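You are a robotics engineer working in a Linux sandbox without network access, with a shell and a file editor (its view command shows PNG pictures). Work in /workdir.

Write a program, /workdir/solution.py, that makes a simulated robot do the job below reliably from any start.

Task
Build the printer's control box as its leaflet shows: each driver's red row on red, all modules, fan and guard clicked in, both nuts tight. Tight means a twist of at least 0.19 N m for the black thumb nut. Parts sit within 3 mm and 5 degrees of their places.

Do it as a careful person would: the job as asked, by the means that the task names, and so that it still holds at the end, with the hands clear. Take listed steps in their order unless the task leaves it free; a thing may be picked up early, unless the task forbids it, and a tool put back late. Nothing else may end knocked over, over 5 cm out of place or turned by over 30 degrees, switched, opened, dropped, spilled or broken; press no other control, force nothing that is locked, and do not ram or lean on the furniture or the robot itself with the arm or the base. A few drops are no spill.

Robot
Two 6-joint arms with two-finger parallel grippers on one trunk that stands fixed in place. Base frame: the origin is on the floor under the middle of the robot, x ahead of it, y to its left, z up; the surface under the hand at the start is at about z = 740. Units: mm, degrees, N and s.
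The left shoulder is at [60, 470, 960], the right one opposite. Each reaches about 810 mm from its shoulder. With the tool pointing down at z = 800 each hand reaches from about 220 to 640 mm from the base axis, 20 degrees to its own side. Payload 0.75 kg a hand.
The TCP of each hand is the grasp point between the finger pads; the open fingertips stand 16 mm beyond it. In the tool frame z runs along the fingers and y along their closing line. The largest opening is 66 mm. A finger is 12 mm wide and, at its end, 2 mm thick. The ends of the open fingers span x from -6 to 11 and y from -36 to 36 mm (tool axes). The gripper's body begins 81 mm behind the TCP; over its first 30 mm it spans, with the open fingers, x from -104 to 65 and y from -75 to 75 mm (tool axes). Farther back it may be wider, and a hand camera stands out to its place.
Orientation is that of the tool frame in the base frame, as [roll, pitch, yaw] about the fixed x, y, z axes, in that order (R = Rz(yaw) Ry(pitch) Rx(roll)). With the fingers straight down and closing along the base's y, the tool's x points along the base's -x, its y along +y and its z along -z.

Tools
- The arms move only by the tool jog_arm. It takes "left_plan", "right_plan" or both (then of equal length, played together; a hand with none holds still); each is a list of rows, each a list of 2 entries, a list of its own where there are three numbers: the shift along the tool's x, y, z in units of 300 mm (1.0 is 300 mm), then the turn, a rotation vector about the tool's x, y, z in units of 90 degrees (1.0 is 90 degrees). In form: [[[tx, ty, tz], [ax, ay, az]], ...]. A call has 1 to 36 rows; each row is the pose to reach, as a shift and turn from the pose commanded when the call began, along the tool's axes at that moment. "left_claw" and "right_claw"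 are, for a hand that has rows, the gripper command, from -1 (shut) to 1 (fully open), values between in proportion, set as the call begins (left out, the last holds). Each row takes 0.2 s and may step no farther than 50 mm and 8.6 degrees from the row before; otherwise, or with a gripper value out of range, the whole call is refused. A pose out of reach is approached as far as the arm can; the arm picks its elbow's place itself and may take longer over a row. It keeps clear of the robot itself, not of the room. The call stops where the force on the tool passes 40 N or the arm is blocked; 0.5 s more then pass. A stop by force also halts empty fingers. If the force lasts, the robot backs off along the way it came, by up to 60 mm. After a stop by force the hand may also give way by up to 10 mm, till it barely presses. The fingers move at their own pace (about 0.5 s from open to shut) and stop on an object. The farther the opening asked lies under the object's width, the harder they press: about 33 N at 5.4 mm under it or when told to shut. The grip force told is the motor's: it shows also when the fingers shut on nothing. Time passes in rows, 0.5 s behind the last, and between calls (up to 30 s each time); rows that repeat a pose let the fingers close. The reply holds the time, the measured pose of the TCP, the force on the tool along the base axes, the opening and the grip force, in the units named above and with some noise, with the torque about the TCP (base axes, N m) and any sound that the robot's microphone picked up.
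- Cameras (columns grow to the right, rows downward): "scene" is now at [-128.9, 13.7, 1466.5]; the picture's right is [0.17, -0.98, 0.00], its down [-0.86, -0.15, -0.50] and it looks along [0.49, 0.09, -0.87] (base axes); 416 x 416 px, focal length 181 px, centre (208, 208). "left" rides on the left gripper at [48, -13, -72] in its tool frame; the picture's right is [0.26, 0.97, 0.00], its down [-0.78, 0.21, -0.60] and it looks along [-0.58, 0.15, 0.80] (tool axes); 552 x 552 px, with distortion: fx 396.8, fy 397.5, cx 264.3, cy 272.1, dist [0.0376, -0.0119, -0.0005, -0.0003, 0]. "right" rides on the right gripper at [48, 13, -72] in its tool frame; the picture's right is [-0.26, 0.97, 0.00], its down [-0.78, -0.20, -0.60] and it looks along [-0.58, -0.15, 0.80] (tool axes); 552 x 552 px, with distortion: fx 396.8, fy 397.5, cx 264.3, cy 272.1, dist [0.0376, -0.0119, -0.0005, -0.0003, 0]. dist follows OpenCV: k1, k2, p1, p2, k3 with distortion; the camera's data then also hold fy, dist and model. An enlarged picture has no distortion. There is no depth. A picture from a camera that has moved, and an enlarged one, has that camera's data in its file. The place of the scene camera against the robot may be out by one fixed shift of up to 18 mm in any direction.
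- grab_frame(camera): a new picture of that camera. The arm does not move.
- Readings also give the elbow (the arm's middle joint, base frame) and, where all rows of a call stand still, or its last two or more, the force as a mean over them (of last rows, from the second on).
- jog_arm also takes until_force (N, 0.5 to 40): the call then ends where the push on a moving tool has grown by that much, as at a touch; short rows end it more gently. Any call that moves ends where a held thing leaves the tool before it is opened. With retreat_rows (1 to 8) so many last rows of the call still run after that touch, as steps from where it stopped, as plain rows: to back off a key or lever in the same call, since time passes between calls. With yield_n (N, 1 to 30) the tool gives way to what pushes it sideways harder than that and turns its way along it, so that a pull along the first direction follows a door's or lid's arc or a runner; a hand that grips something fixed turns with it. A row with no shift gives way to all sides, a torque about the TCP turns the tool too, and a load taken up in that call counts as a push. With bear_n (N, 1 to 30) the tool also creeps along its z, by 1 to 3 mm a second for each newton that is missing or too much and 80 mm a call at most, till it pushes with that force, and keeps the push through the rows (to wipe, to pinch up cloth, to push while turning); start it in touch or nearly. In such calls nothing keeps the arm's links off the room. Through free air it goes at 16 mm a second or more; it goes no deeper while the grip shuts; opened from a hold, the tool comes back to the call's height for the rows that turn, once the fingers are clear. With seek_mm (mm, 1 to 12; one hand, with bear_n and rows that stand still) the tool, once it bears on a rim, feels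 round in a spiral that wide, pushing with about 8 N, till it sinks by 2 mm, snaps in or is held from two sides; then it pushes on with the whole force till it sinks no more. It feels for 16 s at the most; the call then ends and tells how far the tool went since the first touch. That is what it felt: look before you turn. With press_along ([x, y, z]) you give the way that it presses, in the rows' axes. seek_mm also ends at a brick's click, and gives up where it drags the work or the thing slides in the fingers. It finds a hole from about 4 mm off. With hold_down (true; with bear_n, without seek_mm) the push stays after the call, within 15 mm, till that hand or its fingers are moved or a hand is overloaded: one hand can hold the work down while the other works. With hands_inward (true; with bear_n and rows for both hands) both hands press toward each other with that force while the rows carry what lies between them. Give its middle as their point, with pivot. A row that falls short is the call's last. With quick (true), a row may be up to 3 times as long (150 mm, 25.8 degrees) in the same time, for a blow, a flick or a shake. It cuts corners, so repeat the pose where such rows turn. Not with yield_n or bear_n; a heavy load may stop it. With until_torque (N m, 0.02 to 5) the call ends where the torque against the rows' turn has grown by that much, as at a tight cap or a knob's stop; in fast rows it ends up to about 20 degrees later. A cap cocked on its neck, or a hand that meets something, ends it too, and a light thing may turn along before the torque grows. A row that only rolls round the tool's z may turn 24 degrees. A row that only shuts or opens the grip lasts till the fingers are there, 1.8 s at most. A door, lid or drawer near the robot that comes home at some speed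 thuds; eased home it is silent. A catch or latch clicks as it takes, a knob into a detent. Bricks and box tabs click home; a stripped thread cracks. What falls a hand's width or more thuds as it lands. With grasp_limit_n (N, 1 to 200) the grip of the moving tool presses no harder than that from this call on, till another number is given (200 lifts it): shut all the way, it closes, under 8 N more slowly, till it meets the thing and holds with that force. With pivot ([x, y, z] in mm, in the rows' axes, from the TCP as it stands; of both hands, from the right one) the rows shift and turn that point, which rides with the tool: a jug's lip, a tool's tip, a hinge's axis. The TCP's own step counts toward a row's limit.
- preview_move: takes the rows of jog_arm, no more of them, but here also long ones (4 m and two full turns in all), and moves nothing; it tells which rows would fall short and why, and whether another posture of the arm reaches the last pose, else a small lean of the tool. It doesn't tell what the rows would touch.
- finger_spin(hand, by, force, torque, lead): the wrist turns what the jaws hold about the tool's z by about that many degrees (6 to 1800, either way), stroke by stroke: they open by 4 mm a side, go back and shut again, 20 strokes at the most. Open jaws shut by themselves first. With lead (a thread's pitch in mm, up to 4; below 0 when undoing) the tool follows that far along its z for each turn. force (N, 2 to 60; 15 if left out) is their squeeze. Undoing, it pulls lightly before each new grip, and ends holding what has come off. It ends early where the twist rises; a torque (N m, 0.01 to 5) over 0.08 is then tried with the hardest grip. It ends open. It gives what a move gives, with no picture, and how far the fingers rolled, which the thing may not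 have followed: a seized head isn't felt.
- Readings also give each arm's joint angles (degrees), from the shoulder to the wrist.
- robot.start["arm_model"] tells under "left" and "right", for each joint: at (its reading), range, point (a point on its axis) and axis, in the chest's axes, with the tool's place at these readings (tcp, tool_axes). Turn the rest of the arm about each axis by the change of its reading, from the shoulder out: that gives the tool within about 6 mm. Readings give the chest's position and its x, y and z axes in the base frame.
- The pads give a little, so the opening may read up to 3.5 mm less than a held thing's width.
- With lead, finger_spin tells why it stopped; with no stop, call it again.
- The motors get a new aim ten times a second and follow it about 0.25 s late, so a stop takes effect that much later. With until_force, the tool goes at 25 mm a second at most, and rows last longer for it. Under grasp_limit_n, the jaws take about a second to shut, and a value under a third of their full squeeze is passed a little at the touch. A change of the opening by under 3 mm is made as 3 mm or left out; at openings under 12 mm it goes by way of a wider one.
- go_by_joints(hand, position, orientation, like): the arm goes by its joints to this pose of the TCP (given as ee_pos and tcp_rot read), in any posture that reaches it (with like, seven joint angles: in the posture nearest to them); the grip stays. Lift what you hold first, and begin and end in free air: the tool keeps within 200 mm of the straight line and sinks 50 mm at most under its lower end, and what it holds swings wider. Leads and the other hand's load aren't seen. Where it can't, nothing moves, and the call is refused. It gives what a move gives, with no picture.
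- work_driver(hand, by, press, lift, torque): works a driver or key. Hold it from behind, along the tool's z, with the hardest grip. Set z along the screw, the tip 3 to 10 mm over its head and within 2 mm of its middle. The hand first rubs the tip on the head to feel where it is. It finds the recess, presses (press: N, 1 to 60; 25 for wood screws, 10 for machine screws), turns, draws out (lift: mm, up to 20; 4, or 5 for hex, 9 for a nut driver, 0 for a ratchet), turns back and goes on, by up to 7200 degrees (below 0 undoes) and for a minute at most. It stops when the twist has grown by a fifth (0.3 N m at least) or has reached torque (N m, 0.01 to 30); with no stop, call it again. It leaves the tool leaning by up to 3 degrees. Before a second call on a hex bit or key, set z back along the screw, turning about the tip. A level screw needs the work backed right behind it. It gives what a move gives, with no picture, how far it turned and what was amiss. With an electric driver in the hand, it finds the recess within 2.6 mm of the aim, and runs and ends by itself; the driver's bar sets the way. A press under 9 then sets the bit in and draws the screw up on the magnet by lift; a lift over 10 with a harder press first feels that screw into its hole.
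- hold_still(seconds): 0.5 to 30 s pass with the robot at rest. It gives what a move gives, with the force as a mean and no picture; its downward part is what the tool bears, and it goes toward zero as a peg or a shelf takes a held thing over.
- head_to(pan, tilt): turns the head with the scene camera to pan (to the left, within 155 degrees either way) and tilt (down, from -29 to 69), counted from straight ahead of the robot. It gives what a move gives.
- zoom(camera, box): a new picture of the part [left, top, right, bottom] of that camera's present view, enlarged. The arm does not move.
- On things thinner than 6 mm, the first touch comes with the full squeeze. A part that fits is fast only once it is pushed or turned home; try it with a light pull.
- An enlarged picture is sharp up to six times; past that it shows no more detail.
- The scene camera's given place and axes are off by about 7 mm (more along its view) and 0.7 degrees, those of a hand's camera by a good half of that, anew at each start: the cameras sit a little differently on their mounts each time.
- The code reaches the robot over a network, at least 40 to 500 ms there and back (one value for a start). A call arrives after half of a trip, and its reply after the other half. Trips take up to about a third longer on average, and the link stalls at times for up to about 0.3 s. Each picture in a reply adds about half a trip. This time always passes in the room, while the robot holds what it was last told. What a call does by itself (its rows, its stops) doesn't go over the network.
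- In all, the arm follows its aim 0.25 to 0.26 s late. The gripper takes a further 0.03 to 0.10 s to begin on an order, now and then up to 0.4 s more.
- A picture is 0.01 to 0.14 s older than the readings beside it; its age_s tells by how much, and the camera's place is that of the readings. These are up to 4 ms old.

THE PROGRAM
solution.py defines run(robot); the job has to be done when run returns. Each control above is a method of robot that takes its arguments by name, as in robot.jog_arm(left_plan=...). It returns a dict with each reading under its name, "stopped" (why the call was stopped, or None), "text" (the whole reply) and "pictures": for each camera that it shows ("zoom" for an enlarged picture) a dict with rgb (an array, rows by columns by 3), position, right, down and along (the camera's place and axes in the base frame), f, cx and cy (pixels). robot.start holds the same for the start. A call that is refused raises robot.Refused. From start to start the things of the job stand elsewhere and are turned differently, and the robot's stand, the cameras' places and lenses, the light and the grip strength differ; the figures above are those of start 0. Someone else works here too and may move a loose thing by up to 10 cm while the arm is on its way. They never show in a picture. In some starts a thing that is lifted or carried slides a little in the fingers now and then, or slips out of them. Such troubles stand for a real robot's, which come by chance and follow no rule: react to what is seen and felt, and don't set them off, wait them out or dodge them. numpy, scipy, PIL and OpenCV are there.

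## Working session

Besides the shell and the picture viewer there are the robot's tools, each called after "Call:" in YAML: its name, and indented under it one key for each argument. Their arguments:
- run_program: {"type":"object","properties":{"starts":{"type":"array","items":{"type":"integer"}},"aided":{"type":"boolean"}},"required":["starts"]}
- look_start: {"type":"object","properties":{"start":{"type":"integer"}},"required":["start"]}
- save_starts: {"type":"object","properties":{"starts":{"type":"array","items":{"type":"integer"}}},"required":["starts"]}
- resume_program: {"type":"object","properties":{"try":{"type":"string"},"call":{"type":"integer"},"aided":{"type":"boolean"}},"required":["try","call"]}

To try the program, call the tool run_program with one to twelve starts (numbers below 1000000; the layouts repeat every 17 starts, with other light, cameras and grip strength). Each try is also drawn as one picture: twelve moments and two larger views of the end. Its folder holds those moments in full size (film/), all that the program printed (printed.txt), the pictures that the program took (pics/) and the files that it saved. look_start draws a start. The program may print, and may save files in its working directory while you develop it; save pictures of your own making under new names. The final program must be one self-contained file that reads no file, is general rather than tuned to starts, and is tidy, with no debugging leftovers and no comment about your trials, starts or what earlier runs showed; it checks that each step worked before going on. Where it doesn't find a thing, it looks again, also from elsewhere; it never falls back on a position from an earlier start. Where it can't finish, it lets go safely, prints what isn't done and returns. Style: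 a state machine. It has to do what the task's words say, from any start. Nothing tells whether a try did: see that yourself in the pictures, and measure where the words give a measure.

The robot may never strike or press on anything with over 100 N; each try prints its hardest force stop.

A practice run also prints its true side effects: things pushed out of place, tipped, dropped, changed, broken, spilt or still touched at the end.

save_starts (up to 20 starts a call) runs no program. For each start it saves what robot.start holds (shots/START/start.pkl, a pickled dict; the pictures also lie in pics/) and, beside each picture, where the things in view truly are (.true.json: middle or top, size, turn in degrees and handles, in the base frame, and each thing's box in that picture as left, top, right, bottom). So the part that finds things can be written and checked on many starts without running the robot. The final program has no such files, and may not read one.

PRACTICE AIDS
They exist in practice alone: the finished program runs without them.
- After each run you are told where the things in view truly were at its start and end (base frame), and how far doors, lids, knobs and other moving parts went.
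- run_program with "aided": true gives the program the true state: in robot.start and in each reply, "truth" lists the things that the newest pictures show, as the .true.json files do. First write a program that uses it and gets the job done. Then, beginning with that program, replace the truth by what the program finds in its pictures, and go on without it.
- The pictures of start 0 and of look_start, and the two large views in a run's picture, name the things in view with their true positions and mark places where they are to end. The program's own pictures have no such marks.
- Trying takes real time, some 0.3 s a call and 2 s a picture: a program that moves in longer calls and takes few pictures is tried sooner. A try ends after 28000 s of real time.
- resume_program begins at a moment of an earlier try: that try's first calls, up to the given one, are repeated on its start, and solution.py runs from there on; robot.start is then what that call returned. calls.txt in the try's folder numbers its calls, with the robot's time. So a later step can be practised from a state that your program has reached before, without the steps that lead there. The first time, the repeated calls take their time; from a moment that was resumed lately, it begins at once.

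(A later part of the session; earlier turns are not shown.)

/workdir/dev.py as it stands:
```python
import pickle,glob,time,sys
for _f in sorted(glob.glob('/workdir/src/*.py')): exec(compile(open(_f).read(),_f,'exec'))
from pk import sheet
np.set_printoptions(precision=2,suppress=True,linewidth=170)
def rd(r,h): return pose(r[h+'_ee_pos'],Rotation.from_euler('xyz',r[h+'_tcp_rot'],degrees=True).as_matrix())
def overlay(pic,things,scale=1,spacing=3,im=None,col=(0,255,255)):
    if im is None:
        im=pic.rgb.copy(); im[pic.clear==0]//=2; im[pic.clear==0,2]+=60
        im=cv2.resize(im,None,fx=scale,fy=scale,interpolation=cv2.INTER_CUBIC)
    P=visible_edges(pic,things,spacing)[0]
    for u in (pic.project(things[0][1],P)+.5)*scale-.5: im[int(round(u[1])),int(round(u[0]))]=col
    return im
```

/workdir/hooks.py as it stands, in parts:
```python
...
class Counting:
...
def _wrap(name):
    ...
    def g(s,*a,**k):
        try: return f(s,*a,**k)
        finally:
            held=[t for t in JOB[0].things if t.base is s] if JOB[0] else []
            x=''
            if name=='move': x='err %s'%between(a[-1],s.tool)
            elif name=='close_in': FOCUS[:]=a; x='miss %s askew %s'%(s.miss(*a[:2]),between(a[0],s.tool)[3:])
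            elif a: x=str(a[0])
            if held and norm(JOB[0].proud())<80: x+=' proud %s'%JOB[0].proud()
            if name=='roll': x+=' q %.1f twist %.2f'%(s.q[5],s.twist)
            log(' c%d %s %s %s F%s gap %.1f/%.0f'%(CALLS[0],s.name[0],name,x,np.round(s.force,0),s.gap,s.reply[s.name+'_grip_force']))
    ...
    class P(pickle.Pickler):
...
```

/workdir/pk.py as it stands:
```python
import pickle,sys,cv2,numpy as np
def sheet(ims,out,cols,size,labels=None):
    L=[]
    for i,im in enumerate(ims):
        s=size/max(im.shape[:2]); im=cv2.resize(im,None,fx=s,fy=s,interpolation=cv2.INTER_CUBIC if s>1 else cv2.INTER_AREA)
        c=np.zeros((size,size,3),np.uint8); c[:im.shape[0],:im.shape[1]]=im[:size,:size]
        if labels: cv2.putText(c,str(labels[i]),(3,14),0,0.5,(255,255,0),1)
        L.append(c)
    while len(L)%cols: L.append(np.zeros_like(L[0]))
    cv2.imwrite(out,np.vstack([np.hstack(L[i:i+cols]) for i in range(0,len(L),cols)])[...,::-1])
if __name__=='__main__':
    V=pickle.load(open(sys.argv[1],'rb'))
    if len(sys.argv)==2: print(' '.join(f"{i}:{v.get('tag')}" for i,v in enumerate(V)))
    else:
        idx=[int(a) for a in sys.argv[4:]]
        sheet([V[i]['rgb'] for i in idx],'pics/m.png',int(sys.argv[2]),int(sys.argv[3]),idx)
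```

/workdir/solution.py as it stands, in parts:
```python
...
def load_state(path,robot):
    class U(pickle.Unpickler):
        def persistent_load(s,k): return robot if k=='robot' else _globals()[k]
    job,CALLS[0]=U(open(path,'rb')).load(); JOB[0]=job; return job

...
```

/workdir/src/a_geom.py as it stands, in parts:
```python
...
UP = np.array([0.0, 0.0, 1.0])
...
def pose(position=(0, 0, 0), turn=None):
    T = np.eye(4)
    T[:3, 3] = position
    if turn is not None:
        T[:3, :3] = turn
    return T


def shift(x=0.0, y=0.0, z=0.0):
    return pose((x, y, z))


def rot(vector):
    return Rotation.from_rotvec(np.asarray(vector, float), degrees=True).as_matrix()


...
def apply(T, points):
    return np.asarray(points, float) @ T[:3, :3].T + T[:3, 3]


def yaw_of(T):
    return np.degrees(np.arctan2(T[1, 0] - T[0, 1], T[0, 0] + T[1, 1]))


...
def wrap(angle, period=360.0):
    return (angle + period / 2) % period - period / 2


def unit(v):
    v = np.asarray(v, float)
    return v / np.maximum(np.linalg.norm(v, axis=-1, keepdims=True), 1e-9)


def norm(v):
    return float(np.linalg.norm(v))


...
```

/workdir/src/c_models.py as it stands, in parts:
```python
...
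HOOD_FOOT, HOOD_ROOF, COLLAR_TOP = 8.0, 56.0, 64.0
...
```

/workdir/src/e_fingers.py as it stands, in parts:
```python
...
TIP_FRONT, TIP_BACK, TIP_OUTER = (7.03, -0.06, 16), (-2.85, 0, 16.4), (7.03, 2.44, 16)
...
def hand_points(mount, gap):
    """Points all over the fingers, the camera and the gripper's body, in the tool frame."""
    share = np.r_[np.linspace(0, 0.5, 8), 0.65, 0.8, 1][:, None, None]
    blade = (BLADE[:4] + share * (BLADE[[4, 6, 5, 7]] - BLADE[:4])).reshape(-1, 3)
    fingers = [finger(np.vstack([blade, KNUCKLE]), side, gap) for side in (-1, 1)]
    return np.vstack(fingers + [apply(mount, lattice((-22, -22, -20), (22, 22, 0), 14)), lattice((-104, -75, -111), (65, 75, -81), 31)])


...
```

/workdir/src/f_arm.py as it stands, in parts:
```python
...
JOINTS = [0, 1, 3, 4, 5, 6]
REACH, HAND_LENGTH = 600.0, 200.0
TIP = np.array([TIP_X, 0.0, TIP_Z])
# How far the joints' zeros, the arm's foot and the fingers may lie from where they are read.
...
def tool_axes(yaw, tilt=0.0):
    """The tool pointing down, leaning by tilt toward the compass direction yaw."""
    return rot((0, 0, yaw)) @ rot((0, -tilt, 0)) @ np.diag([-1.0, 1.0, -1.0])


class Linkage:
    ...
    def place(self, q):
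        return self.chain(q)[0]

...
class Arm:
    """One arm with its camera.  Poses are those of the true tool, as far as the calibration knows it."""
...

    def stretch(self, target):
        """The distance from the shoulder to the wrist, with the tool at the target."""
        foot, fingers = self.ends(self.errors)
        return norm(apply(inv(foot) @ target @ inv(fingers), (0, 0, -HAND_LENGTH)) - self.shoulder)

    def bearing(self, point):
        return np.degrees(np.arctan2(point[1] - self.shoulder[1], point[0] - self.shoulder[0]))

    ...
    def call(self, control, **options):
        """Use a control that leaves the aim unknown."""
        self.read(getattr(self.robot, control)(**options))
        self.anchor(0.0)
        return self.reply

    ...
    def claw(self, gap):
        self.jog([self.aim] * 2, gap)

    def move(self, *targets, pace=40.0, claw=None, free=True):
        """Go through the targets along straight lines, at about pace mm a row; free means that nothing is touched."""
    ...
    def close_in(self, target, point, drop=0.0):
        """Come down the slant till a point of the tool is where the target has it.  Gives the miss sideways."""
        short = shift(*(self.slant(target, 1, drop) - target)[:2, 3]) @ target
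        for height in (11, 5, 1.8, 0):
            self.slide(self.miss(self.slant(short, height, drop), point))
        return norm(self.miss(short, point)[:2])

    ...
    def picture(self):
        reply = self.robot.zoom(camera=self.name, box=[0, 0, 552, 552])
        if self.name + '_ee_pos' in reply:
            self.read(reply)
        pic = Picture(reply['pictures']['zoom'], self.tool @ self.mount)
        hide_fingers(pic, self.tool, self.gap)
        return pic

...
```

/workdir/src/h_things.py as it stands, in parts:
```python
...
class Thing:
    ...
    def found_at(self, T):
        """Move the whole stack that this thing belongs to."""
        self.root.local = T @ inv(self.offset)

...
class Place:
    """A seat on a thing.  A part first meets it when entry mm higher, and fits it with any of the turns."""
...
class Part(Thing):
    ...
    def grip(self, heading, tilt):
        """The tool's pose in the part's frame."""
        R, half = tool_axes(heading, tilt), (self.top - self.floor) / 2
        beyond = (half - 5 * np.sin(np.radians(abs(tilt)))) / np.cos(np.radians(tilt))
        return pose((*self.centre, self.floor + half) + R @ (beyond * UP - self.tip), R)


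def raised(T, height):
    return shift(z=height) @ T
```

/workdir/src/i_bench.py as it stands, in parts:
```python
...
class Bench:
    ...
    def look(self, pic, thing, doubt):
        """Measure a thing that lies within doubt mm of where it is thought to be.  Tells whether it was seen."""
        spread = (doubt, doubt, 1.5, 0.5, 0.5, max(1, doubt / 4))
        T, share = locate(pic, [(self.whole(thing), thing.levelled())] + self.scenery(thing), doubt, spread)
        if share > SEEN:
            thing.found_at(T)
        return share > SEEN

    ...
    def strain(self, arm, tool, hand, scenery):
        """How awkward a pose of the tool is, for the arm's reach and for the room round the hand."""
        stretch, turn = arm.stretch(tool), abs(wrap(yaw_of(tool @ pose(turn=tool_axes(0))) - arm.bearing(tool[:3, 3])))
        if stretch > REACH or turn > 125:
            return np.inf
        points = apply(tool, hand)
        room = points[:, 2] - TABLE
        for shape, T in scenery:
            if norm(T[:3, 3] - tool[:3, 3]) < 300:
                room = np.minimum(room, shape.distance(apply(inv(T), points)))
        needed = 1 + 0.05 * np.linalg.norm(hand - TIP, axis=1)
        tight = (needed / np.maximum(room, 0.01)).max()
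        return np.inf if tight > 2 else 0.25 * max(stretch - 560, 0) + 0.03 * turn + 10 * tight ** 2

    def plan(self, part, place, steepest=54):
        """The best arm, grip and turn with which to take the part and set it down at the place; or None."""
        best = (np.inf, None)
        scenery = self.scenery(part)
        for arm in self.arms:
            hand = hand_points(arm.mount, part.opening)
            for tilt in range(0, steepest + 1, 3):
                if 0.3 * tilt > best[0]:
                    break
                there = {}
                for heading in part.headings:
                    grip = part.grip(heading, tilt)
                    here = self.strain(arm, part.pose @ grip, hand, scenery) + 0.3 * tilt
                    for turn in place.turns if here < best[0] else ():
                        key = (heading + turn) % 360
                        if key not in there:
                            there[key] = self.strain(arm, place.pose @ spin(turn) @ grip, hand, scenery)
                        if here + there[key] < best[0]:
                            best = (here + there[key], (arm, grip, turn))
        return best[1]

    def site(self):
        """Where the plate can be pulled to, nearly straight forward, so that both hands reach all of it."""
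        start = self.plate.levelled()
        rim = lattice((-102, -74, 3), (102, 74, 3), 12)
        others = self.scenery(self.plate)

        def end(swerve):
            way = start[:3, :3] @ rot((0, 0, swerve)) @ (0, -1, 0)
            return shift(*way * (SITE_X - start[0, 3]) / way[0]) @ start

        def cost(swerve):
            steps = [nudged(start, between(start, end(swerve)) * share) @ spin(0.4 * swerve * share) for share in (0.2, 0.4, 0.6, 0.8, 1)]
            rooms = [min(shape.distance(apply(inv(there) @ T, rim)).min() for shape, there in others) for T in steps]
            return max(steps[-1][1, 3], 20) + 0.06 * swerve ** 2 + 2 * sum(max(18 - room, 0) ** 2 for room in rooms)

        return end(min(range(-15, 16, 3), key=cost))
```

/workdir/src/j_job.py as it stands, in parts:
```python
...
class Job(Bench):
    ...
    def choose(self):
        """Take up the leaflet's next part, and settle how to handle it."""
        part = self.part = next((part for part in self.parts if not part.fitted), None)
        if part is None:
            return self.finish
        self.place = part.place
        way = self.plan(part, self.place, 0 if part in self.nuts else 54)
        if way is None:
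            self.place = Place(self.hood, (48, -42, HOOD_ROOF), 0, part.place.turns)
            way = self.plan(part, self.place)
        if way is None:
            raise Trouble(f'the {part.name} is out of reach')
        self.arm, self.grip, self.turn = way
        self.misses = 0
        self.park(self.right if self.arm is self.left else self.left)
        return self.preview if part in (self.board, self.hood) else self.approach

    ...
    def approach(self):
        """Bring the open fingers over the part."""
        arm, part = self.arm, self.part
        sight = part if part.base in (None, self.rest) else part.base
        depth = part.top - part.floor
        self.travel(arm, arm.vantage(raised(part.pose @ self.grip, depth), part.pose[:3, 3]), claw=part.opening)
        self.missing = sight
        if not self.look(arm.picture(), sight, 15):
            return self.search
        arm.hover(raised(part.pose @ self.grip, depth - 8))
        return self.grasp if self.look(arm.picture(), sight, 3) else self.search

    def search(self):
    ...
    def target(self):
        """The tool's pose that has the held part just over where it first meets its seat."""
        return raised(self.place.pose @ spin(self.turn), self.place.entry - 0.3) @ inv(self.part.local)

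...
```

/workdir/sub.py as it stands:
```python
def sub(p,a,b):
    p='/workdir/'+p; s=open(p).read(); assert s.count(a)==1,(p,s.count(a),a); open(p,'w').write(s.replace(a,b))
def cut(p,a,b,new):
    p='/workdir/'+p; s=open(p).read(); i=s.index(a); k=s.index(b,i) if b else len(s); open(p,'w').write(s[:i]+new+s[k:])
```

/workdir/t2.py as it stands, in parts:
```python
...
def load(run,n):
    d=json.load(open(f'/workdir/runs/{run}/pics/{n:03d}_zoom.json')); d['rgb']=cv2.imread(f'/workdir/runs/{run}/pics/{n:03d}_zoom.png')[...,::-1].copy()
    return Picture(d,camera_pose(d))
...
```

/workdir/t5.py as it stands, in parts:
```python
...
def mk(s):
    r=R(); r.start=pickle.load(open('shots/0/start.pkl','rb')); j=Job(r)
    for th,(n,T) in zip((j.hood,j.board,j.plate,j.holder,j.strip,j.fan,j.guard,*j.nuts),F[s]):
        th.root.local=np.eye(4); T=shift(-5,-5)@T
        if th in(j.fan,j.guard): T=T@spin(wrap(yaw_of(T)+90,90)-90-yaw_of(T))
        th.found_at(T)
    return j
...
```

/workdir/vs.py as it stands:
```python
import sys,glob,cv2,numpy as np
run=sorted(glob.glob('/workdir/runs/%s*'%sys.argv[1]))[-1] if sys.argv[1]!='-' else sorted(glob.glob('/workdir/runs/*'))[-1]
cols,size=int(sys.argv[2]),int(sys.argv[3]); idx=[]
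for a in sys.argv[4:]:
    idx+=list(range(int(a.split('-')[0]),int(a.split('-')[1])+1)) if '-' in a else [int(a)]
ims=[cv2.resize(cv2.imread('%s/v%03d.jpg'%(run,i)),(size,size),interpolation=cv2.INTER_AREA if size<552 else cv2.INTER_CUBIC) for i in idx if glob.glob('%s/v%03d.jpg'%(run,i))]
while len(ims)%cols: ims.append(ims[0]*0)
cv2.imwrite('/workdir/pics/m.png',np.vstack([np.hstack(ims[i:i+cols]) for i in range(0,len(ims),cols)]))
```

```bash
cd /workdir; ls runs/051_start4 runs/051_start4/film | head -60; python - <<'EOF'
import cv2,numpy as np,glob
f=sorted(glob.glob('runs/051_start4/film/*'))
im=cv2.imread('runs/051_start4/film.png'); print(im.shape)
cv2.imwrite('pics/m.png',cv2.resize(im[600:],None,fx=1.3,fy=1.3))
EOF
```

```text
runs/051_start4:
calls.txt
film
film.png
log.txt
pics
printed.txt
solution.py
state_880.pkl
state_892.pkl
state_908.pkl
v000.jpg
v001.jpg
v002.jpg
v003.jpg
v004.jpg
v005.jpg
v006.jpg
v007.jpg
v008.jpg
v009.jpg
v010.jpg

runs/051_start4/film:
00_1305s.png
01_1376s.png
02_1376s.png
03_1450s.png
04_1450s.png
05_1530s.png
06_1530s.png
07_1610s.png
08_1610s.png
09_1696s.png
10_1696s.png
11_1696s.png
(1000, 1280, 3)
```

View /workdir/pics/m.png

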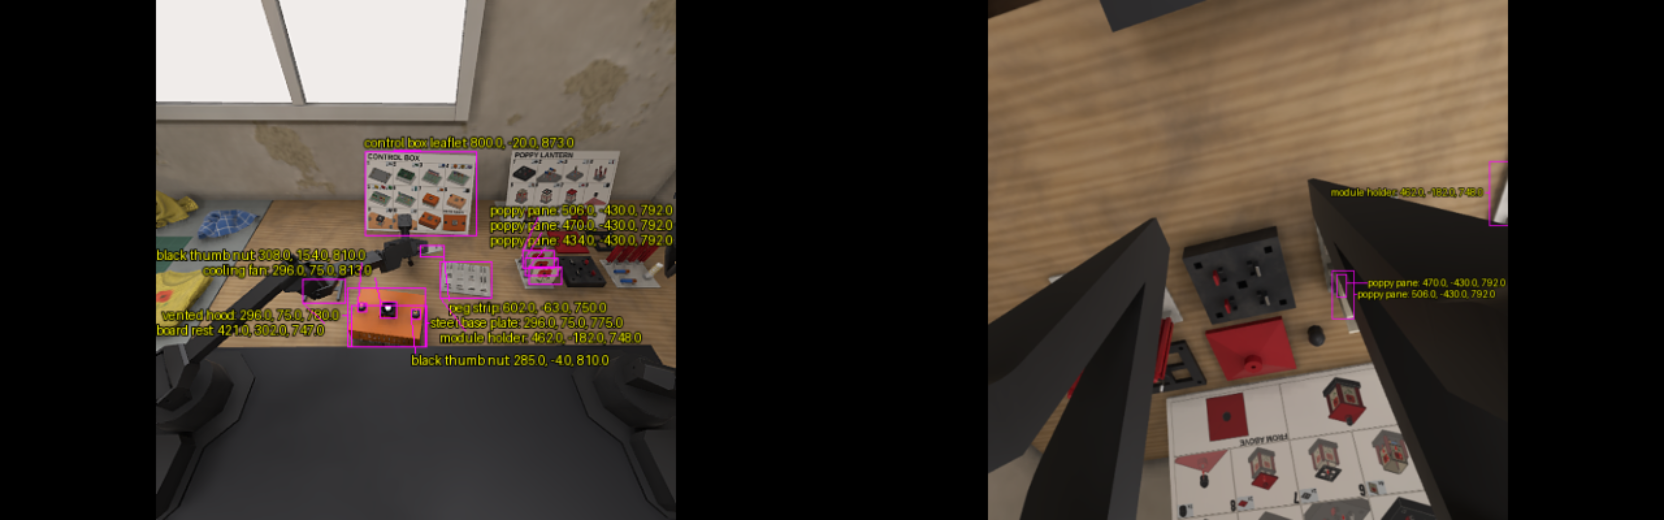

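```bash
cd /workdir; ./B 050 880 "
def PATCH(j):
    for a in j.arms: a.clicked=False
    j.fan.put(j.hood,j.fan.place.seat); j.fan.fitted=True; j._next='choose'
def grasp(self):
    arm, part = self.arm, self.part
    target, depth = part.pose @ self.grip, part.top - part.floor
    log('stretch',arm.stretch(target),'target',target[:3,3])
    for height, side in ((depth + 3, 9), (depth / 2, 4), (2,2),(0, 0),(0,0)):
        arm.slide(arm.miss(raised(arm.slant(target, side), height - side), TIP))
        log(arm.q, 'aim',arm.linkage.solve(arm.aim,arm.q)-arm.q,'tip',apply(arm.tool,TIP),'miss',arm.miss(target,TIP),arm.reply['left_torque'])
        self.look(arm.picture(),part,2)
    d=self.robot.grab_frame(camera='scene')['pictures']['scene']; P=Picture(d,camera_pose(d)); (u,v),=P.project(np.eye(4),[apply(arm.tool,(0,0,-40))])
    keep(self.robot.zoom(camera='scene',box=[int(u-30),int(v-30),int(u+30),int(v+30)])['pictures']['zoom']['rgb'].copy())
    r=self.right; self.travel(r,r.viewpoint(apply(arm.tool,(30,0,-50)),60,55,330))
    keep(r.picture().rgb.copy())
Job.grasp=grasp
"
```

```text
(no output)
```

Call:
resume_program:
  try: "050_start4"
  call: 880

```text
start 4: the program ran to its end; ended at 1644 s after 18 calls; force stops 0; side effects: none; picture: runs/052_start4/film.png
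truly, at the start (base frame, mm): steel base plate middle [455.0, 71.0, 775.0], turned -95.0 degrees; main board middle [421.0, 303.0, 766.0], turned -89.0 degrees; vented hood middle [665.0, 334.0, 772.0], turned -72.0 degrees; motor driver middle [518.0, -133.0, 761.0], turned -100.0 degrees; motor driver middle [512.0, -172.0, 761.0], turned -100.0 degrees; motor driver middle [505.0, -212.0, 761.0], turned -100.0 degrees; motor driver middle [498.0, -251.0, 761.0], turned -100.0 degrees; motor driver middle [453.0, -243.0, 761.0], turned -100.0 degrees; radio module middle [473.0, -125.0, 757.0], turned -100.0 degrees; heat sink middle [466.0, -164.0, 758.0], turned -100.0 degrees; heater relay middle [459.0, -204.0, 759.0], turned -100.0 degrees; terminal block middle [428.0, -117.0, 759.0], turned -100.0 degrees; terminal block middle [421.0, -156.0, 759.0], turned -100.0 degrees; red blade fuse middle [414.0, -196.0, 760.0], turned -100.0 degrees; yellow blade fuse middle [407.0, -235.0, 760.0], turned -100.0 degrees; cooling fan middle [639.0, 115.0, 750.0], turned -114.0 degrees
truly, at the end (base frame, mm): steel base plate middle [296.0, 75.0, 775.0], turned -99.0 degrees; main board middle [296.0, 74.0, 770.0], turned -98.0 degrees; vented hood middle [296.0, 74.0, 780.0], turned -98.0 degrees; cooling fan middle [639.0, 115.0, 750.0], turned -114.0 degrees; fan guard middle [597.0, 30.0, 745.0], turned -88.0 degrees; black thumb nut middle [285.0, -4.0, 810.0], turned 127.0 degrees; black thumb nut middle [308.0, 154.0, 810.0], turned 112.0 degrees; peg strip middle [602.0, -63.0, 750.0], turned -72.0 degrees; module holder middle [462.0, -182.0, 748.0], turned -99.0 degrees; control box leaflet middle [800.0, -20.0, 873.0], turned -94.0 degrees; poppy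 pane middle [506.0, -430.0, 792.0], turned -90.0 degrees; panel rack middle [485.0, -430.0, 750.0], turned -90.0 degrees; board rest middle [421.0, 302.0, 747.0], turned -89.0 degrees; poppy pane middle [537.0, -430.0, 792.0], turned -90.0 degrees
```

```bash
cd /workdir; ./L | cut -c1-250; python vs.py - 3 520 2-9
```

```text
== state choose at call 880
-- choose fan 
== state approach at call 880
-- approach fan guard tilt 45
 c881 l move err [-1.06 1.15 -1.89 -0.17 -0.02 0.28] F[1 -4 6] gap 59.1/0
 v0 c882 look doubt 15 share 0.78 moved [-0.32 4.75 -0.55 0 0.41 0.77] 0.7s
 c883 l move err [-0.26 -1.33 0.48 -0 0.32 0.04] F[-14 17 4] gap 59.1/0
 v1 c884 look doubt 3 share 0.70 moved [0.65 -0.15 -0.2 0.06 0.53 0.04] 0.8s
-- grasp fan guard 
stretch 586.6020879756219 target [588.34 40.79 757.72]
 c885 l slide [0.99 -5.09 -11.08] F[-15 19 6] gap 59.1/0
[48.42 67.78 42.89 -44.53 45.13 77.78] aim [0.12 -0.46 -1.02 0.68 0.48 -0.47] tip [598.16 46.13 754.6] miss [-0.12 -4.85 -9.77] [-0.18, -0.18, -0.25]
 v2 c886 look doubt 2 share 0.67 moved [0.35 0.2 -0.34 0.1 0.54 0.13] 0.8s
 c887 l slide [-0.12 -2.92 -5.72] F[-17 21 6] gap 59.1/0
[48.61 68.81 41.4 -44.34 45.33 77.61] aim [0.14 -0.03 -1.38 0.69 0.69 -0.5] tip [598.33 42.69 751.76] miss [-0.29 -1.4 -6.93] [-0.17, -0.17, -0.22]
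 v3 c888 look doubt 2 share 0.66 moved [0.06 -0.11 -0.37 0.07 0.55 -0.17] 0.9s
 c889 l slide [-0.29 -0.43 -4.93] F[-14 17 8] gap 59.1/0
[48.68 68.74 41.29 -44.48 45.28 77.86] aim [0.11 0.72 -1.67 0.63 0.57 -0.43] tip [598.62 41.32 753.68] miss [-0.58 -0.03 -8.85] [0.02, 0.09, 0.07]
 v4 c890 look doubt 2 share 0.67 moved [-0.03 -0.02 -0.15 0.09 0.51 0.03] 1.1s
 c891 l slide [-0.58 -0.03 -8.85] F[-11 14 11] gap 59.1/0
[48.8 68.95 40.69 -45.09 45.06 78.89] aim [0.04 1.54 -1.42 0.75 0.33 -0.74] tip [600.38 38.44 756.38] miss [-2.34 2.84 -11.55] [0.18, 0.18, 0.28]
 v5 c892 look doubt 2 share 0.67 moved [0.08 -0.16 -0.51 0.14 0.49 0.11] 0.9s
 c893 l slide [-2.34 2.84 -11.55] F[-4 5 10] gap 59.1/0
[48.84 69.09 42.46 -46.6 43.54 80.94] aim [-0.01 1.66 -1.36 0.77 0.37 -0.71] tip [598.25 39.84 746.78] miss [-0.22 1.45 -1.95] [0.19, 0.18, 0.27]
 v6 c894 look doubt 2 share 0.64 moved [-0.32 -0.1 -0.46 0.1 0.51 0.01] 0.7s
 <895 grab_frame> taken
 c897 r move err [-1.57 0.91 0.23 0.19 0.04 0.19] F[-4 -3 6] gap 39.3/0
```

View /workdir/pics/m.png

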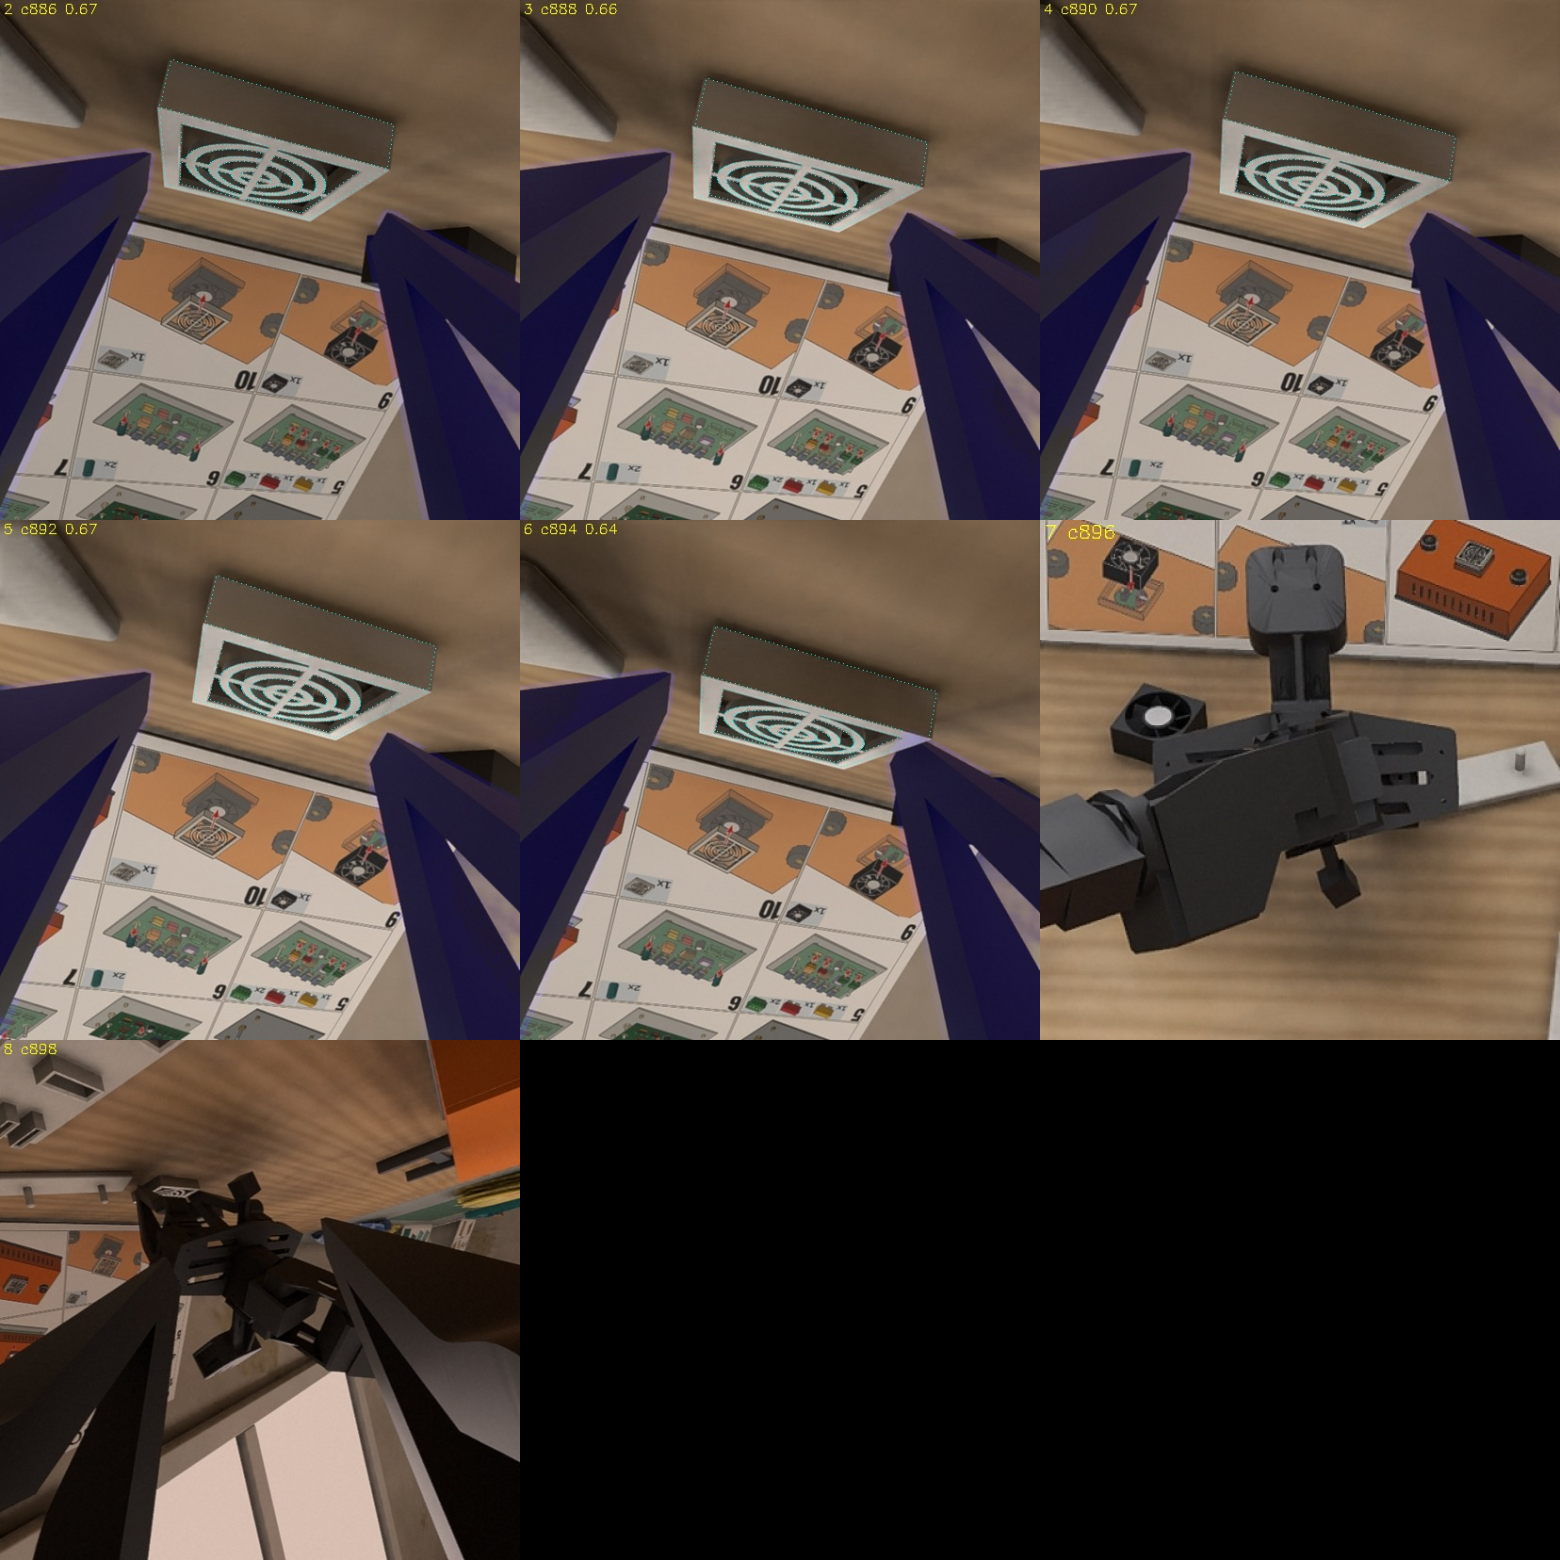

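```bash
cd /workdir; python - <<'EOF'
import pickle,numpy as np
np.set_printoptions(precision=2,suppress=True,linewidth=200)
s=pickle.load(open('shots/4/start.pkl','rb'))
print(s['arm_model']['left']['range'])
import solution as S
j=S.load_state('runs/052_start4/state_880.pkl',None)
for a in j.arms: print(a.errors)
EOF
cat t5.py; cat runs/052_start4/calls.txt | tail -22 | cut -c1-150
```

```text
[[-175.0, 175.0], [-104.0, 70.0], [0.0, 0.0], [2.0, 178.0], [-175.0, 175.0], [-105.0, 126.0], [-175.0, 175.0]]
[-0.41 -0.11  0.37 -2.6   2.84 -0.71  1.47 -0.23  0.41  0.12  0.16  0.91  0.17 -0.45 -0.04  0.05  0.  ]
[ 1.4  -0.31 -0.38 -3.18  0.48 -4.04  1.48  3.23 -0.73 -0.51  0.25  0.9  -0.04  0.93  0.01 -0.08 -0.03]
from dev import *
class R: pass
F=pickle.load(open('found.pkl','rb'))
def mk(s):
    r=R(); r.start=pickle.load(open('shots/0/start.pkl','rb')); j=Job(r)
    for th,(n,T) in zip((j.hood,j.board,j.plate,j.holder,j.strip,j.fan,j.guard,*j.nuts),F[s]):
        th.root.local=np.eye(4); T=shift(-5,-5)@T
        if th in(j.fan,j.guard): T=T@spin(wrap(yaw_of(T)+90,90)-90-yaw_of(T))
        th.found_at(T)
    return j
if __name__=='__main__':
  for s in map(int,sys.argv[1:]):
    j=mk(s); out=''; t0=time.time()
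    for p in j.parts:
        pl=p.place; w=j.plan(p,pl,0 if p in j.nuts else 54)
        if w is None:
            pl=Place(j.hood,(48,-42,HOOD_ROOF),0,p.place.turns); w=j.plan(p,pl); out+=' *'
        else: out+=' '
        out+='%s%.0f'%(w[0].name[0],180-tilt_of(w[1])) if w else 'XX'
        p.put(p.place.home,p.place.seat)
        if p is j.board:
            a=j.plate.pose; T=j.site(); d=apply(inv(a),T[:3,3]); sw=np.degrees(np.arctan2(d[0],-d[1]))
            j.plate.local=T@spin(.4*sw); out+=' (y%.0f sw%.0f yaw%.0f)'%(T[1,3],sw,yaw_of(j.plate.pose))
    print(s,out,'%.0fs'%(time.time()-t0),flush=True)
877 1610.3 s jog_arm
878 1611.5 s jog_arm
879 1613.5 s jog_arm
880 1613.6 s zoom
881 1621.4 s jog_arm
882 1621.6 s zoom
883 1625.4 s jog_arm
884 1625.5 s zoom
885 1627.8 s jog_arm
886 1627.9 s zoom
887 1630.0 s jog_arm
888 1630.1 s zoom
889 1632.2 s jog_arm
890 1632.3 s zoom
891 1634.6 s jog_arm
892 1634.7 s zoom
893 1637.2 s jog_arm
894 1637.3 s zoom
895 1638.2 s grab_frame
896 1638.3 s zoom
897 1643.9 s jog_arm
898 1644.0 s zoom
```

```bash
cd /workdir; cat dev.py; cat > /tmp/e.py <<'EOF'
from sub import *
cut('src/f_arm.py',"    def stretch(self","    def bearing(self",'''    def spare(self, target):
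        """How much farther out the wrist could go, with the tool at the target."""
        x, y, z = apply(target, (0, 0, -HAND_LENGTH)) - self.shoulder
        limit = LOWEST_ELBOW[0] + np.sqrt(max(FOREARM ** 2 - max(LOWEST_ELBOW[1] - z, 0) ** 2, 0))
        return min(limit, np.sqrt(max(REACH ** 2 - z ** 2, 0))) - np.hypot(x, y)

''')
sub('src/f_arm.py',"REACH, HAND_LENGTH = 600.0, 200.0\n","REACH, FOREARM, HAND_LENGTH = 600.0, 300.0, 200.0\n# The elbow's place, out and up from the shoulder, a little before the shoulder meets its stop.\nLOWEST_ELBOW = (299.5, 62.0)\n")
sub('src/i_bench.py',"""        stretch, turn = arm.stretch(tool), abs(""","""        spare, turn = arm.spare(tool), abs(""")
sub('src/i_bench.py',"if stretch > REACH or turn > 125","if spare < 0 or turn > 125")
sub('src/i_bench.py',"0.25 * max(stretch - 560, 0)","0.3 * max(30 - spare, 0)")
EOF
python /tmp/e.py; (python t5.py 0 1 2 3 4 5 6 7 8 > /tmp/a.txt &  python t5.py 9 10 11 12 13 14 15 16 > /tmp/b.txt; wait); cat /tmp/a.txt /tmp/b.txt
```

```text
import pickle,glob,time,sys
for _f in sorted(glob.glob('/workdir/src/*.py')): exec(compile(open(_f).read(),_f,'exec'))
from pk import sheet
np.set_printoptions(precision=2,suppress=True,linewidth=170)
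def rd(r,h): return pose(r[h+'_ee_pos'],Rotation.from_euler('xyz',r[h+'_tcp_rot'],degrees=True).as_matrix())
def overlay(pic,things,scale=1,spacing=3,im=None,col=(0,255,255)):
    if im is None:
        im=pic.rgb.copy(); im[pic.clear==0]//=2; im[pic.clear==0,2]+=60
        im=cv2.resize(im,None,fx=scale,fy=scale,interpolation=cv2.INTER_CUBIC)
    P=visible_edges(pic,things,spacing)[0]
    for u in (pic.project(things[0][1],P)+.5)*scale-.5: im[int(round(u[1])),int(round(u[0]))]=col
    return im
0  l0 (y28 sw9 yaw-84) r18 r9 r3 r0 r0 r0 r0 r6 r0 r0 r6 r0 r33 r42 l12 *r15 *r15 l42 *XX 4s
1  l0 (y37 sw3 yaw-80) r21 r15 r6 r0 r0 r0 r0 r9 r0 r0 r9 r0 r33 r48 l18 *r6 *r24 l27 *XX 2s
2  l0 (y29 sw15 yaw-83) r18 r12 r3 r0 r0 r0 r0 r6 r0 r0 r6 r0 r45 r48 l9 *r24 *r15 l36 l39 2s
3  l0 (y50 sw15 yaw-95) r21 r15 r6 r0 r0 r0 r3 r12 r0 r0 r15 r6 r24 r33 l27 *r3 *r18 l30 l48 2s
4  l0 (y45 sw15 yaw-89) r21 r15 r6 r0 r0 r0 r0 r12 r0 r0 r12 r3 r33 r42 l18 *r15 *r9 l36 *XX 2s
5  l0 (y53 sw12 yaw-92) r24 r15 r6 r0 r0 r0 r3 r15 r0 r0 r15 r6 r36 r45 l12 *r27 *r12 l24 *XX 2s
6  l0 (y54 sw15 yaw-91) r24 r15 r9 r0 r0 r0 r3 r15 r0 r0 r15 r6 r30 r42 l24 *r3 *r21 l15 l39 4s
7  l0 (y54 sw9 yaw-91) r24 r15 r9 r0 r0 r0 r3 r15 r0 r0 r15 r6 r39 r48 l21 *r15 *r24 l0 l30 2s
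8  l0 (y55 sw0 yaw-85) r27 r18 r9 r3 r0 r0 r3 r15 r0 r0 r15 r6 r39 r51 l15 *r33 r0 l24 l48 2s
9  l0 (y46 sw15 yaw-83) r24 r15 r9 r0 r0 r0 r0 r12 r0 r0 r12 r3 r30 r45 l9 *r3 *r24 l42 l39 6s
10  l0 (y17 sw15 yaw-87) r15 r6 r0 r0 r0 r0 r0 r3 r0 r0 r3 r0 r30 r39 l9 *r12 *r42 l39 *XX 4s
11  l0 (y20 sw15 yaw-88) r15 r6 r0 r0 r0 r0 r0 r6 r0 r0 r6 r0 r45 *XX l15 *r18 *r18 l42 l48 5s
12  l0 (y36 sw6 yaw-89) r21 r12 r3 r0 r0 r0 r0 r9 r0 r0 r9 r0 r18 r12 l18 *r18 *r33 l21 *XX 4s
13  l0 (y20 sw3 yaw-81) r18 r9 r0 r0 r0 r0 r0 r3 r0 r0 r3 r0 r39 r48 l9 *r27 *r18 l39 l48 4s
14  l0 (y48 sw12 yaw-90) r24 r15 r6 r0 r0 r0 r0 r12 r0 r0 r15 r6 r36 r51 l9 *r3 r0 l39 *XX 2s
15  l0 (y82 sw12 yaw-92) r33 r24 r15 r6 r0 r0 r9 r21 r0 r0 r24 r15 r39 r48 l15 *r12 *r18 l33 *XX 2s
16  l0 (y17 sw15 yaw-85) r15 r6 r0 r0 r0 r0 r0 r3 r0 r0 r3 r0 r36 r48 l12 *r15 *r12 l27 l42 2s
```

```bash
cd /workdir; cat > t6.py <<'EOF'
from t5 import *
for s in range(17):
    j=mk(s); out=''
    for p in (j.guard,j.fan,j.sleeves[1],*j.nuts):
        a=min(j.arms,key=lambda a:norm((p.pose[:3,3]-a.shoulder)[:2])); P=p.pose[:3,3]; b=a.bearing(P)
        sp=[a.spare(p.pose@p.grip(b-yaw_of(p.pose),t)) for t in (40,48,54)]
        out+=' | %s(%3.0f,%4.0f) r%.0f'%(a.name[0],P[0],P[1],norm((P-a.shoulder)[:2]))+(' d%3.0f'%wrap(b-yaw_of(p.pose),90) if p in(j.guard,j.fan) else '')+' sp %3.0f %3.0f'%tuple(sp[:2])
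    print('%2d'%s,out)
EOF
python t6.py
```

```text
 0  | l(625,  17) r725 d 38 sp -10   4 | l(665, 131) r694 d-31 sp  23  37 | r(615, -56) r692 sp  27  40 | r(600,-177) r614 sp 101 114 | r(629,-228) r618 sp  98 110
 1  | l(615,  75) r681 d-40 sp  34  47 | l(610, 137) r644 d-29 sp  74  88 | r(623, -40) r708 sp  10  24 | r(604,-242) r590 sp 126 139 | r(624,-156) r645 sp  70  83
 2  | l(601,  77) r669 d-40 sp  46  60 | l(633, 150) r657 d-30 sp  61  75 | r(635, -21) r730 sp -11   3 | r(667,-205) r663 sp  53  65 | r(601,-171) r618 sp  97 110
 3  | l(617,  32) r708 d-14 sp   7  20 | l(627, 133) r659 d -1 sp  58  72 | r(577, -46) r668 sp  50  64 | r(536,-271) r516 sp 200 213 | r(608,-157) r631 sp  84  97
 4  | l(597,  35) r692 d-41 sp  23  37 | l(640, 122) r677 d -8 sp  41  55 | r(598, -36) r691 sp  28  42 | r(598,-164) r619 sp  97 109 | r(605,-226) r597 sp 118 131
 5  | l(614,  42) r700 d 34 sp  15  28 | l(609, 131) r645 d-12 sp  72  86 | r(608, -36) r699 sp  19  33 | r(666,-154) r683 sp  32  45 | r(606,-201) r608 sp 107 120
 6  | l(584,  34) r682 d-31 sp  33  47 | l(575, 141) r611 d-20 sp 107 120 | r(621, -58) r696 sp  23  37 | r(592,-250) r576 sp 140 152 | r(635,-185) r642 sp  74  86
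 7  | l(613, 127) r651 d 23 sp  64  77 | l(560, 219) r559 d-10 sp 158 172 | r(635, -18) r731 sp -13   1 | r(636,-245) r619 sp  97 109 | r(644,-143) r669 sp  46  59
 8  | l(652,  79) r709 d -5 sp   6  19 | l(623, 171) r637 d-18 sp  80  94 | r(659, -47) r734 sp -15  -1 | r(682,-163) r694 sp  22  34 | r(504,-237) r501 sp 214 227
 9  | l(592,  84) r658 d-32 sp  57  70 | l(677, 128) r706 d-22 sp  12  25 | l(577,   0) r698 sp  20  34 | r(559,-178) r578 sp 137 150 | r(646,-146) r669 sp  46  59
10  | l(640,  27) r730 d-39 sp -15  -1 | l(620,  99) r672 d 26 sp  46  59 | r(602, -54) r683 sp  36  49 | r(623,-238) r609 sp 107 119 | r(691,-137) r713 sp   2  15
11  | l(654,  57) r724 d -4 sp  -9   5 | l(658, 151) r678 d-40 sp  40  53 | r(697, -72) r751 sp -32 -18 | r(592,-132) r630 sp  85  98 | r(625,-186) r633 sp  83  96
12  | l(631,  64) r701 d 39 sp  14  28 | l(604, 146) r633 d-18 sp  84  98 | r(560,-120) r610 sp 108 122 | r(630,-206) r628 sp  87 100 | r(623, -57) r698 sp  17  30
13  | l(617,  24) r714 d-19 sp   1  14 | l(609, 108) r658 d-43 sp  59  73 | r(633, -45) r713 sp   5  19 | r(673,-178) r679 sp  36  49 | r(607,-169) r624 sp  91 104
14  | l(630,  42) r713 d 38 sp   2  16 | l(622, 148) r648 d 41 sp  69  83 | r(645, -46) r722 sp  -3  10 | r(569,-215) r569 sp 146 159 | r(559,-154) r591 sp 125 138
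15  | l(647,  51) r721 d-29 sp  -6   7 | l(675, 212) r667 d -1 sp  50  64 | r(631, -37) r717 sp   2  16 | r(613,-230) r603 sp 113 125 | r(578,-123) r624 sp  92 105
16  | l(591,  46) r680 d-29 sp  35  49 | l(638, 168) r652 d -8 sp  66  79 | r(618, -31) r710 sp   9  22 | r(609,-188) r617 sp  98 111 | r(635,-275) r607 sp 109 121
```

```bash
cd /workdir
cat > /tmp/e.py <<'EOF'
from sub import *
sub('src/h_things.py',"""        beyond = (half - 5 * np.sin(np.radians(abs(tilt)))) / np.cos(np.radians(tilt))
        return pose((*self.centre, self.floor + half) + R @ (beyond * UP - self.tip), R)
""","""        beyond = (half - 5 * np.sin(np.radians(tilt))) / np.cos(np.radians(tilt))
        if tilt > 45:
            beyond = min(beyond, 3.0)
        return pose((*self.centre, self.floor + half) + R @ (beyond * UP - self.tip), R)

    def touch(self, heading, tilt):
        \"\"\"The tool's pose in the part's frame, with the fingertips on the near half of its top.\"\"\"
        R = tool_axes(heading, tilt)
        return pose(rot((0, 0, heading)) @ (-self.width / 5, 0, self.top) - R @ TIP_FRONT, R)
""")
sub('src/i_bench.py',"    def site(self):",'''    def plan_rake(self, part):
        """The best arm and touch with which to draw a far part nearer; or None."""
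        ways = [(arm, part.touch(arm.bearing(part.pose[:3, 3]) - yaw_of(part.pose), tilt), tilt) for arm in self.arms for tilt in range(15, 55, 3)]
        scenery = self.scenery(part)
        costs = [self.strain(arm, part.pose @ touch, hand_points(arm.mount, 0), scenery) + 0.3 * tilt for arm, touch, tilt in ways]
        return ways[np.argmin(costs)] if min(costs) < np.inf else None

    def site(self):''')
sub('src/i_bench.py',"steepest=54","steepest=57")
cut('src/j_job.py',"        self.place = part.place\n","        if way is None:\n            raise",'''        self.place = part.place
        way = self.plan(part, self.place, 0 if part in self.nuts else 57 if part in self.sleeves else 42)
        if way is None and part in self.nuts:
            self.place = Place(self.hood, (48, -42, HOOD_ROOF), 0, part.place.turns)
            way = self.plan(part, self.place)
        if way is None and part.base is None:
            self.place, way = None, self.plan_rake(part)
''')
sub('src/j_job.py',"""        return self.grasp if self.look(arm.picture(), sight, 3) else self.search
""","""        if not self.look(arm.picture(), sight, 3):
            return self.search
        return self.grasp if self.place else self.rake

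    def rake(self):
        \"\"\"Draw a part that is too far to be gripped nearer, with the fingertips on its top.\"\"\"
        arm, part = self.arm, self.part
        arm.claw(0)
        arm.close_in(part.pose @ self.grip, np.array(TIP_FRONT))
        start = arm.tool
        pull = shift(*70 * unit((arm.shoulder - start[:3, 3]) * (1, 1, 0)))
        arm.move(raised(start, -10), raised(pull @ start, -10), pace=6, free=False)
        part.found_at(pull @ part.pose)
        arm.move(raised(arm.tool, 60), claw=66)
        return self.choose if self.look(arm.picture(), part, 40) else self.search
""")
sub('hooks.py',"if held and norm","if held and JOB[0].place and norm")
EOF
python /tmp/e.py; (python t5.py 0 1 2 3 4 5 6 7 8 > /tmp/a.txt &  python t5.py 9 10 11 12 13 14 15 16 > /tmp/b.txt; wait); cat /tmp/a.txt /tmp/b.txt; ./B 050 880 "def PATCH(j):
    for a in j.arms: a.clicked=False"
```

```text
0  l0 (y28 sw9 yaw-84) r18 r9 r3 r0 r0 r0 r0 r6 r0 r0 r6 r0 r33 r42 l12 *r15 *r15 l42 *XX 5s
1  l0 (y37 sw3 yaw-80) r21 r15 r6 r0 r0 r0 r0 r9 r0 r0 r9 r0 r33 r48 l18 *r6 *r24 l27 *XX 6s
2  l0 (y29 sw15 yaw-83) r18 r12 r3 r0 r0 r0 r0 r6 r0 r0 r6 r0 r45 r51 l9 *r24 *r15 l36 l39 5s
3  l0 (y50 sw15 yaw-95) r21 r15 r6 r0 r0 r0 r3 r12 r0 r0 r15 r6 r24 r33 l27 *r3 *r18 l30 l48 5s
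4  l0 (y45 sw15 yaw-89) r21 r15 r6 r0 r0 r0 r0 r12 r0 r0 r12 r3 r33 r42 l18 *r15 *r9 l36 *XX 5s
5  l0 (y53 sw12 yaw-92) r24 r15 r6 r0 r0 r0 r3 r15 r0 r0 r15 r6 r36 r45 l12 *r27 *r12 l24 *XX 4s
6  l0 (y54 sw15 yaw-91) r24 r15 r9 r0 r0 r0 r3 r15 r0 r0 r15 r6 r30 r42 l24 *r3 *r21 l15 l39 5s
7  l0 (y54 sw9 yaw-91) r24 r15 r9 r0 r0 r0 r3 r15 r0 r0 r15 r6 r39 r51 l21 *r15 *r24 l0 l30 2s
8  l0 (y55 sw0 yaw-85) r27 r18 r9 r3 r0 r0 r3 r15 r0 r0 r15 r6 r39 r51 l15 *r33 r0 l24 l48 2s
9  l0 (y46 sw15 yaw-83) r24 r15 r9 r0 r0 r0 r0 r12 r0 r0 r12 r3 r30 r45 l9 *r3 *r24 l42 l39 4s
10  l0 (y17 sw15 yaw-87) r15 r6 r0 r0 r0 r0 r0 r3 r0 r0 r3 r0 r30 r39 l9 *r12 *r42 l39 *XX 4s
11  l0 (y20 sw15 yaw-88) r15 r6 r0 r0 r0 r0 r0 r6 r0 r0 r6 r0 r48 *XX l15 *r18 *r18 l42 l48 4s
12  l0 (y36 sw6 yaw-89) r21 r12 r3 r0 r0 r0 r0 r9 r0 r0 r9 r0 r18 r12 l18 *r18 *r33 l21 *XX 4s
13  l0 (y20 sw3 yaw-81) r18 r9 r0 r0 r0 r0 r0 r3 r0 r0 r3 r0 r39 r51 l9 *r27 *r18 l39 l48 4s
14  l0 (y48 sw12 yaw-90) r24 r15 r6 r0 r0 r0 r0 r12 r0 r0 r15 r6 r36 r51 l9 *r3 r0 l39 *XX 4s
15  l0 (y82 sw12 yaw-92) r33 r24 r15 r6 r0 r0 r9 r21 r0 r0 r24 r15 r39 r48 l15 *r12 *r18 l33 *XX 4s
16  l0 (y17 sw15 yaw-85) r15 r6 r0 r0 r0 r0 r0 r3 r0 r0 r3 r0 r36 r48 l12 *r15 *r12 l27 l42 3s
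```

Call:
resume_program:
  try: "050_start4"
  call: 880

```text
start 4: the program ran to its end; ended at 1775 s after 76 calls; force stops 0; side effects: none; picture: runs/053_start4/film.png
truly, at the start (base frame, mm): steel base plate middle [455.0, 71.0, 775.0], turned -95.0 degrees; main board middle [421.0, 303.0, 766.0], turned -89.0 degrees; vented hood middle [665.0, 334.0, 772.0], turned -72.0 degrees; motor driver middle [518.0, -133.0, 761.0], turned -100.0 degrees; motor driver middle [512.0, -172.0, 761.0], turned -100.0 degrees; motor driver middle [505.0, -212.0, 761.0], turned -100.0 degrees; motor driver middle [498.0, -251.0, 761.0], turned -100.0 degrees; motor driver middle [453.0, -243.0, 761.0], turned -100.0 degrees; radio module middle [473.0, -125.0, 757.0], turned -100.0 degrees; heat sink middle [466.0, -164.0, 758.0], turned -100.0 degrees; heater relay middle [459.0, -204.0, 759.0], turned -100.0 degrees; terminal block middle [428.0, -117.0, 759.0], turned -100.0 degrees; terminal block middle [421.0, -156.0, 759.0], turned -100.0 degrees; red blade fuse middle [414.0, -196.0, 760.0], turned -100.0 degrees; yellow blade fuse middle [407.0, -235.0, 760.0], turned -100.0 degrees; cooling fan middle [639.0, 115.0, 750.0], turned -114.0 degrees
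truly, at the end (base frame, mm): steel base plate middle [296.0, 75.0, 775.0], turned -99.0 degrees; vented hood middle [296.0, 75.0, 780.0], turned -98.0 degrees; cooling fan middle [296.0, 75.0, 813.0], turned 171.0 degrees; fan guard middle [296.0, 75.0, 821.0], turned 171.0 degrees; black thumb nut middle [284.0, -4.0, 810.0], turned 127.0 degrees; black thumb nut middle [308.0, 154.0, 810.0], turned 112.0 degrees; poppy pane middle [434.0, -430.0, 792.0], turned -90.0 degrees; poppy pane middle [470.0, -430.0, 792.0], turned -90.0 degrees; poppy pane middle [506.0, -430.0, 792.0], turned -90.0 degrees; lantern base middle [485.0, -590.0, 760.0], turned -90.0 degrees; folded yellow t-shirt middle [382.0, 785.0, 771.0], turned -89.0 degrees; panel rack middle [485.0, -430.0, 750.0], turned -90.0 degrees; poppy pane middle [537.0, -430.0, 792.0], turned -90.0 degrees; board rest middle [421.0, 302.0, 747.0], turned -89.0 degrees
```

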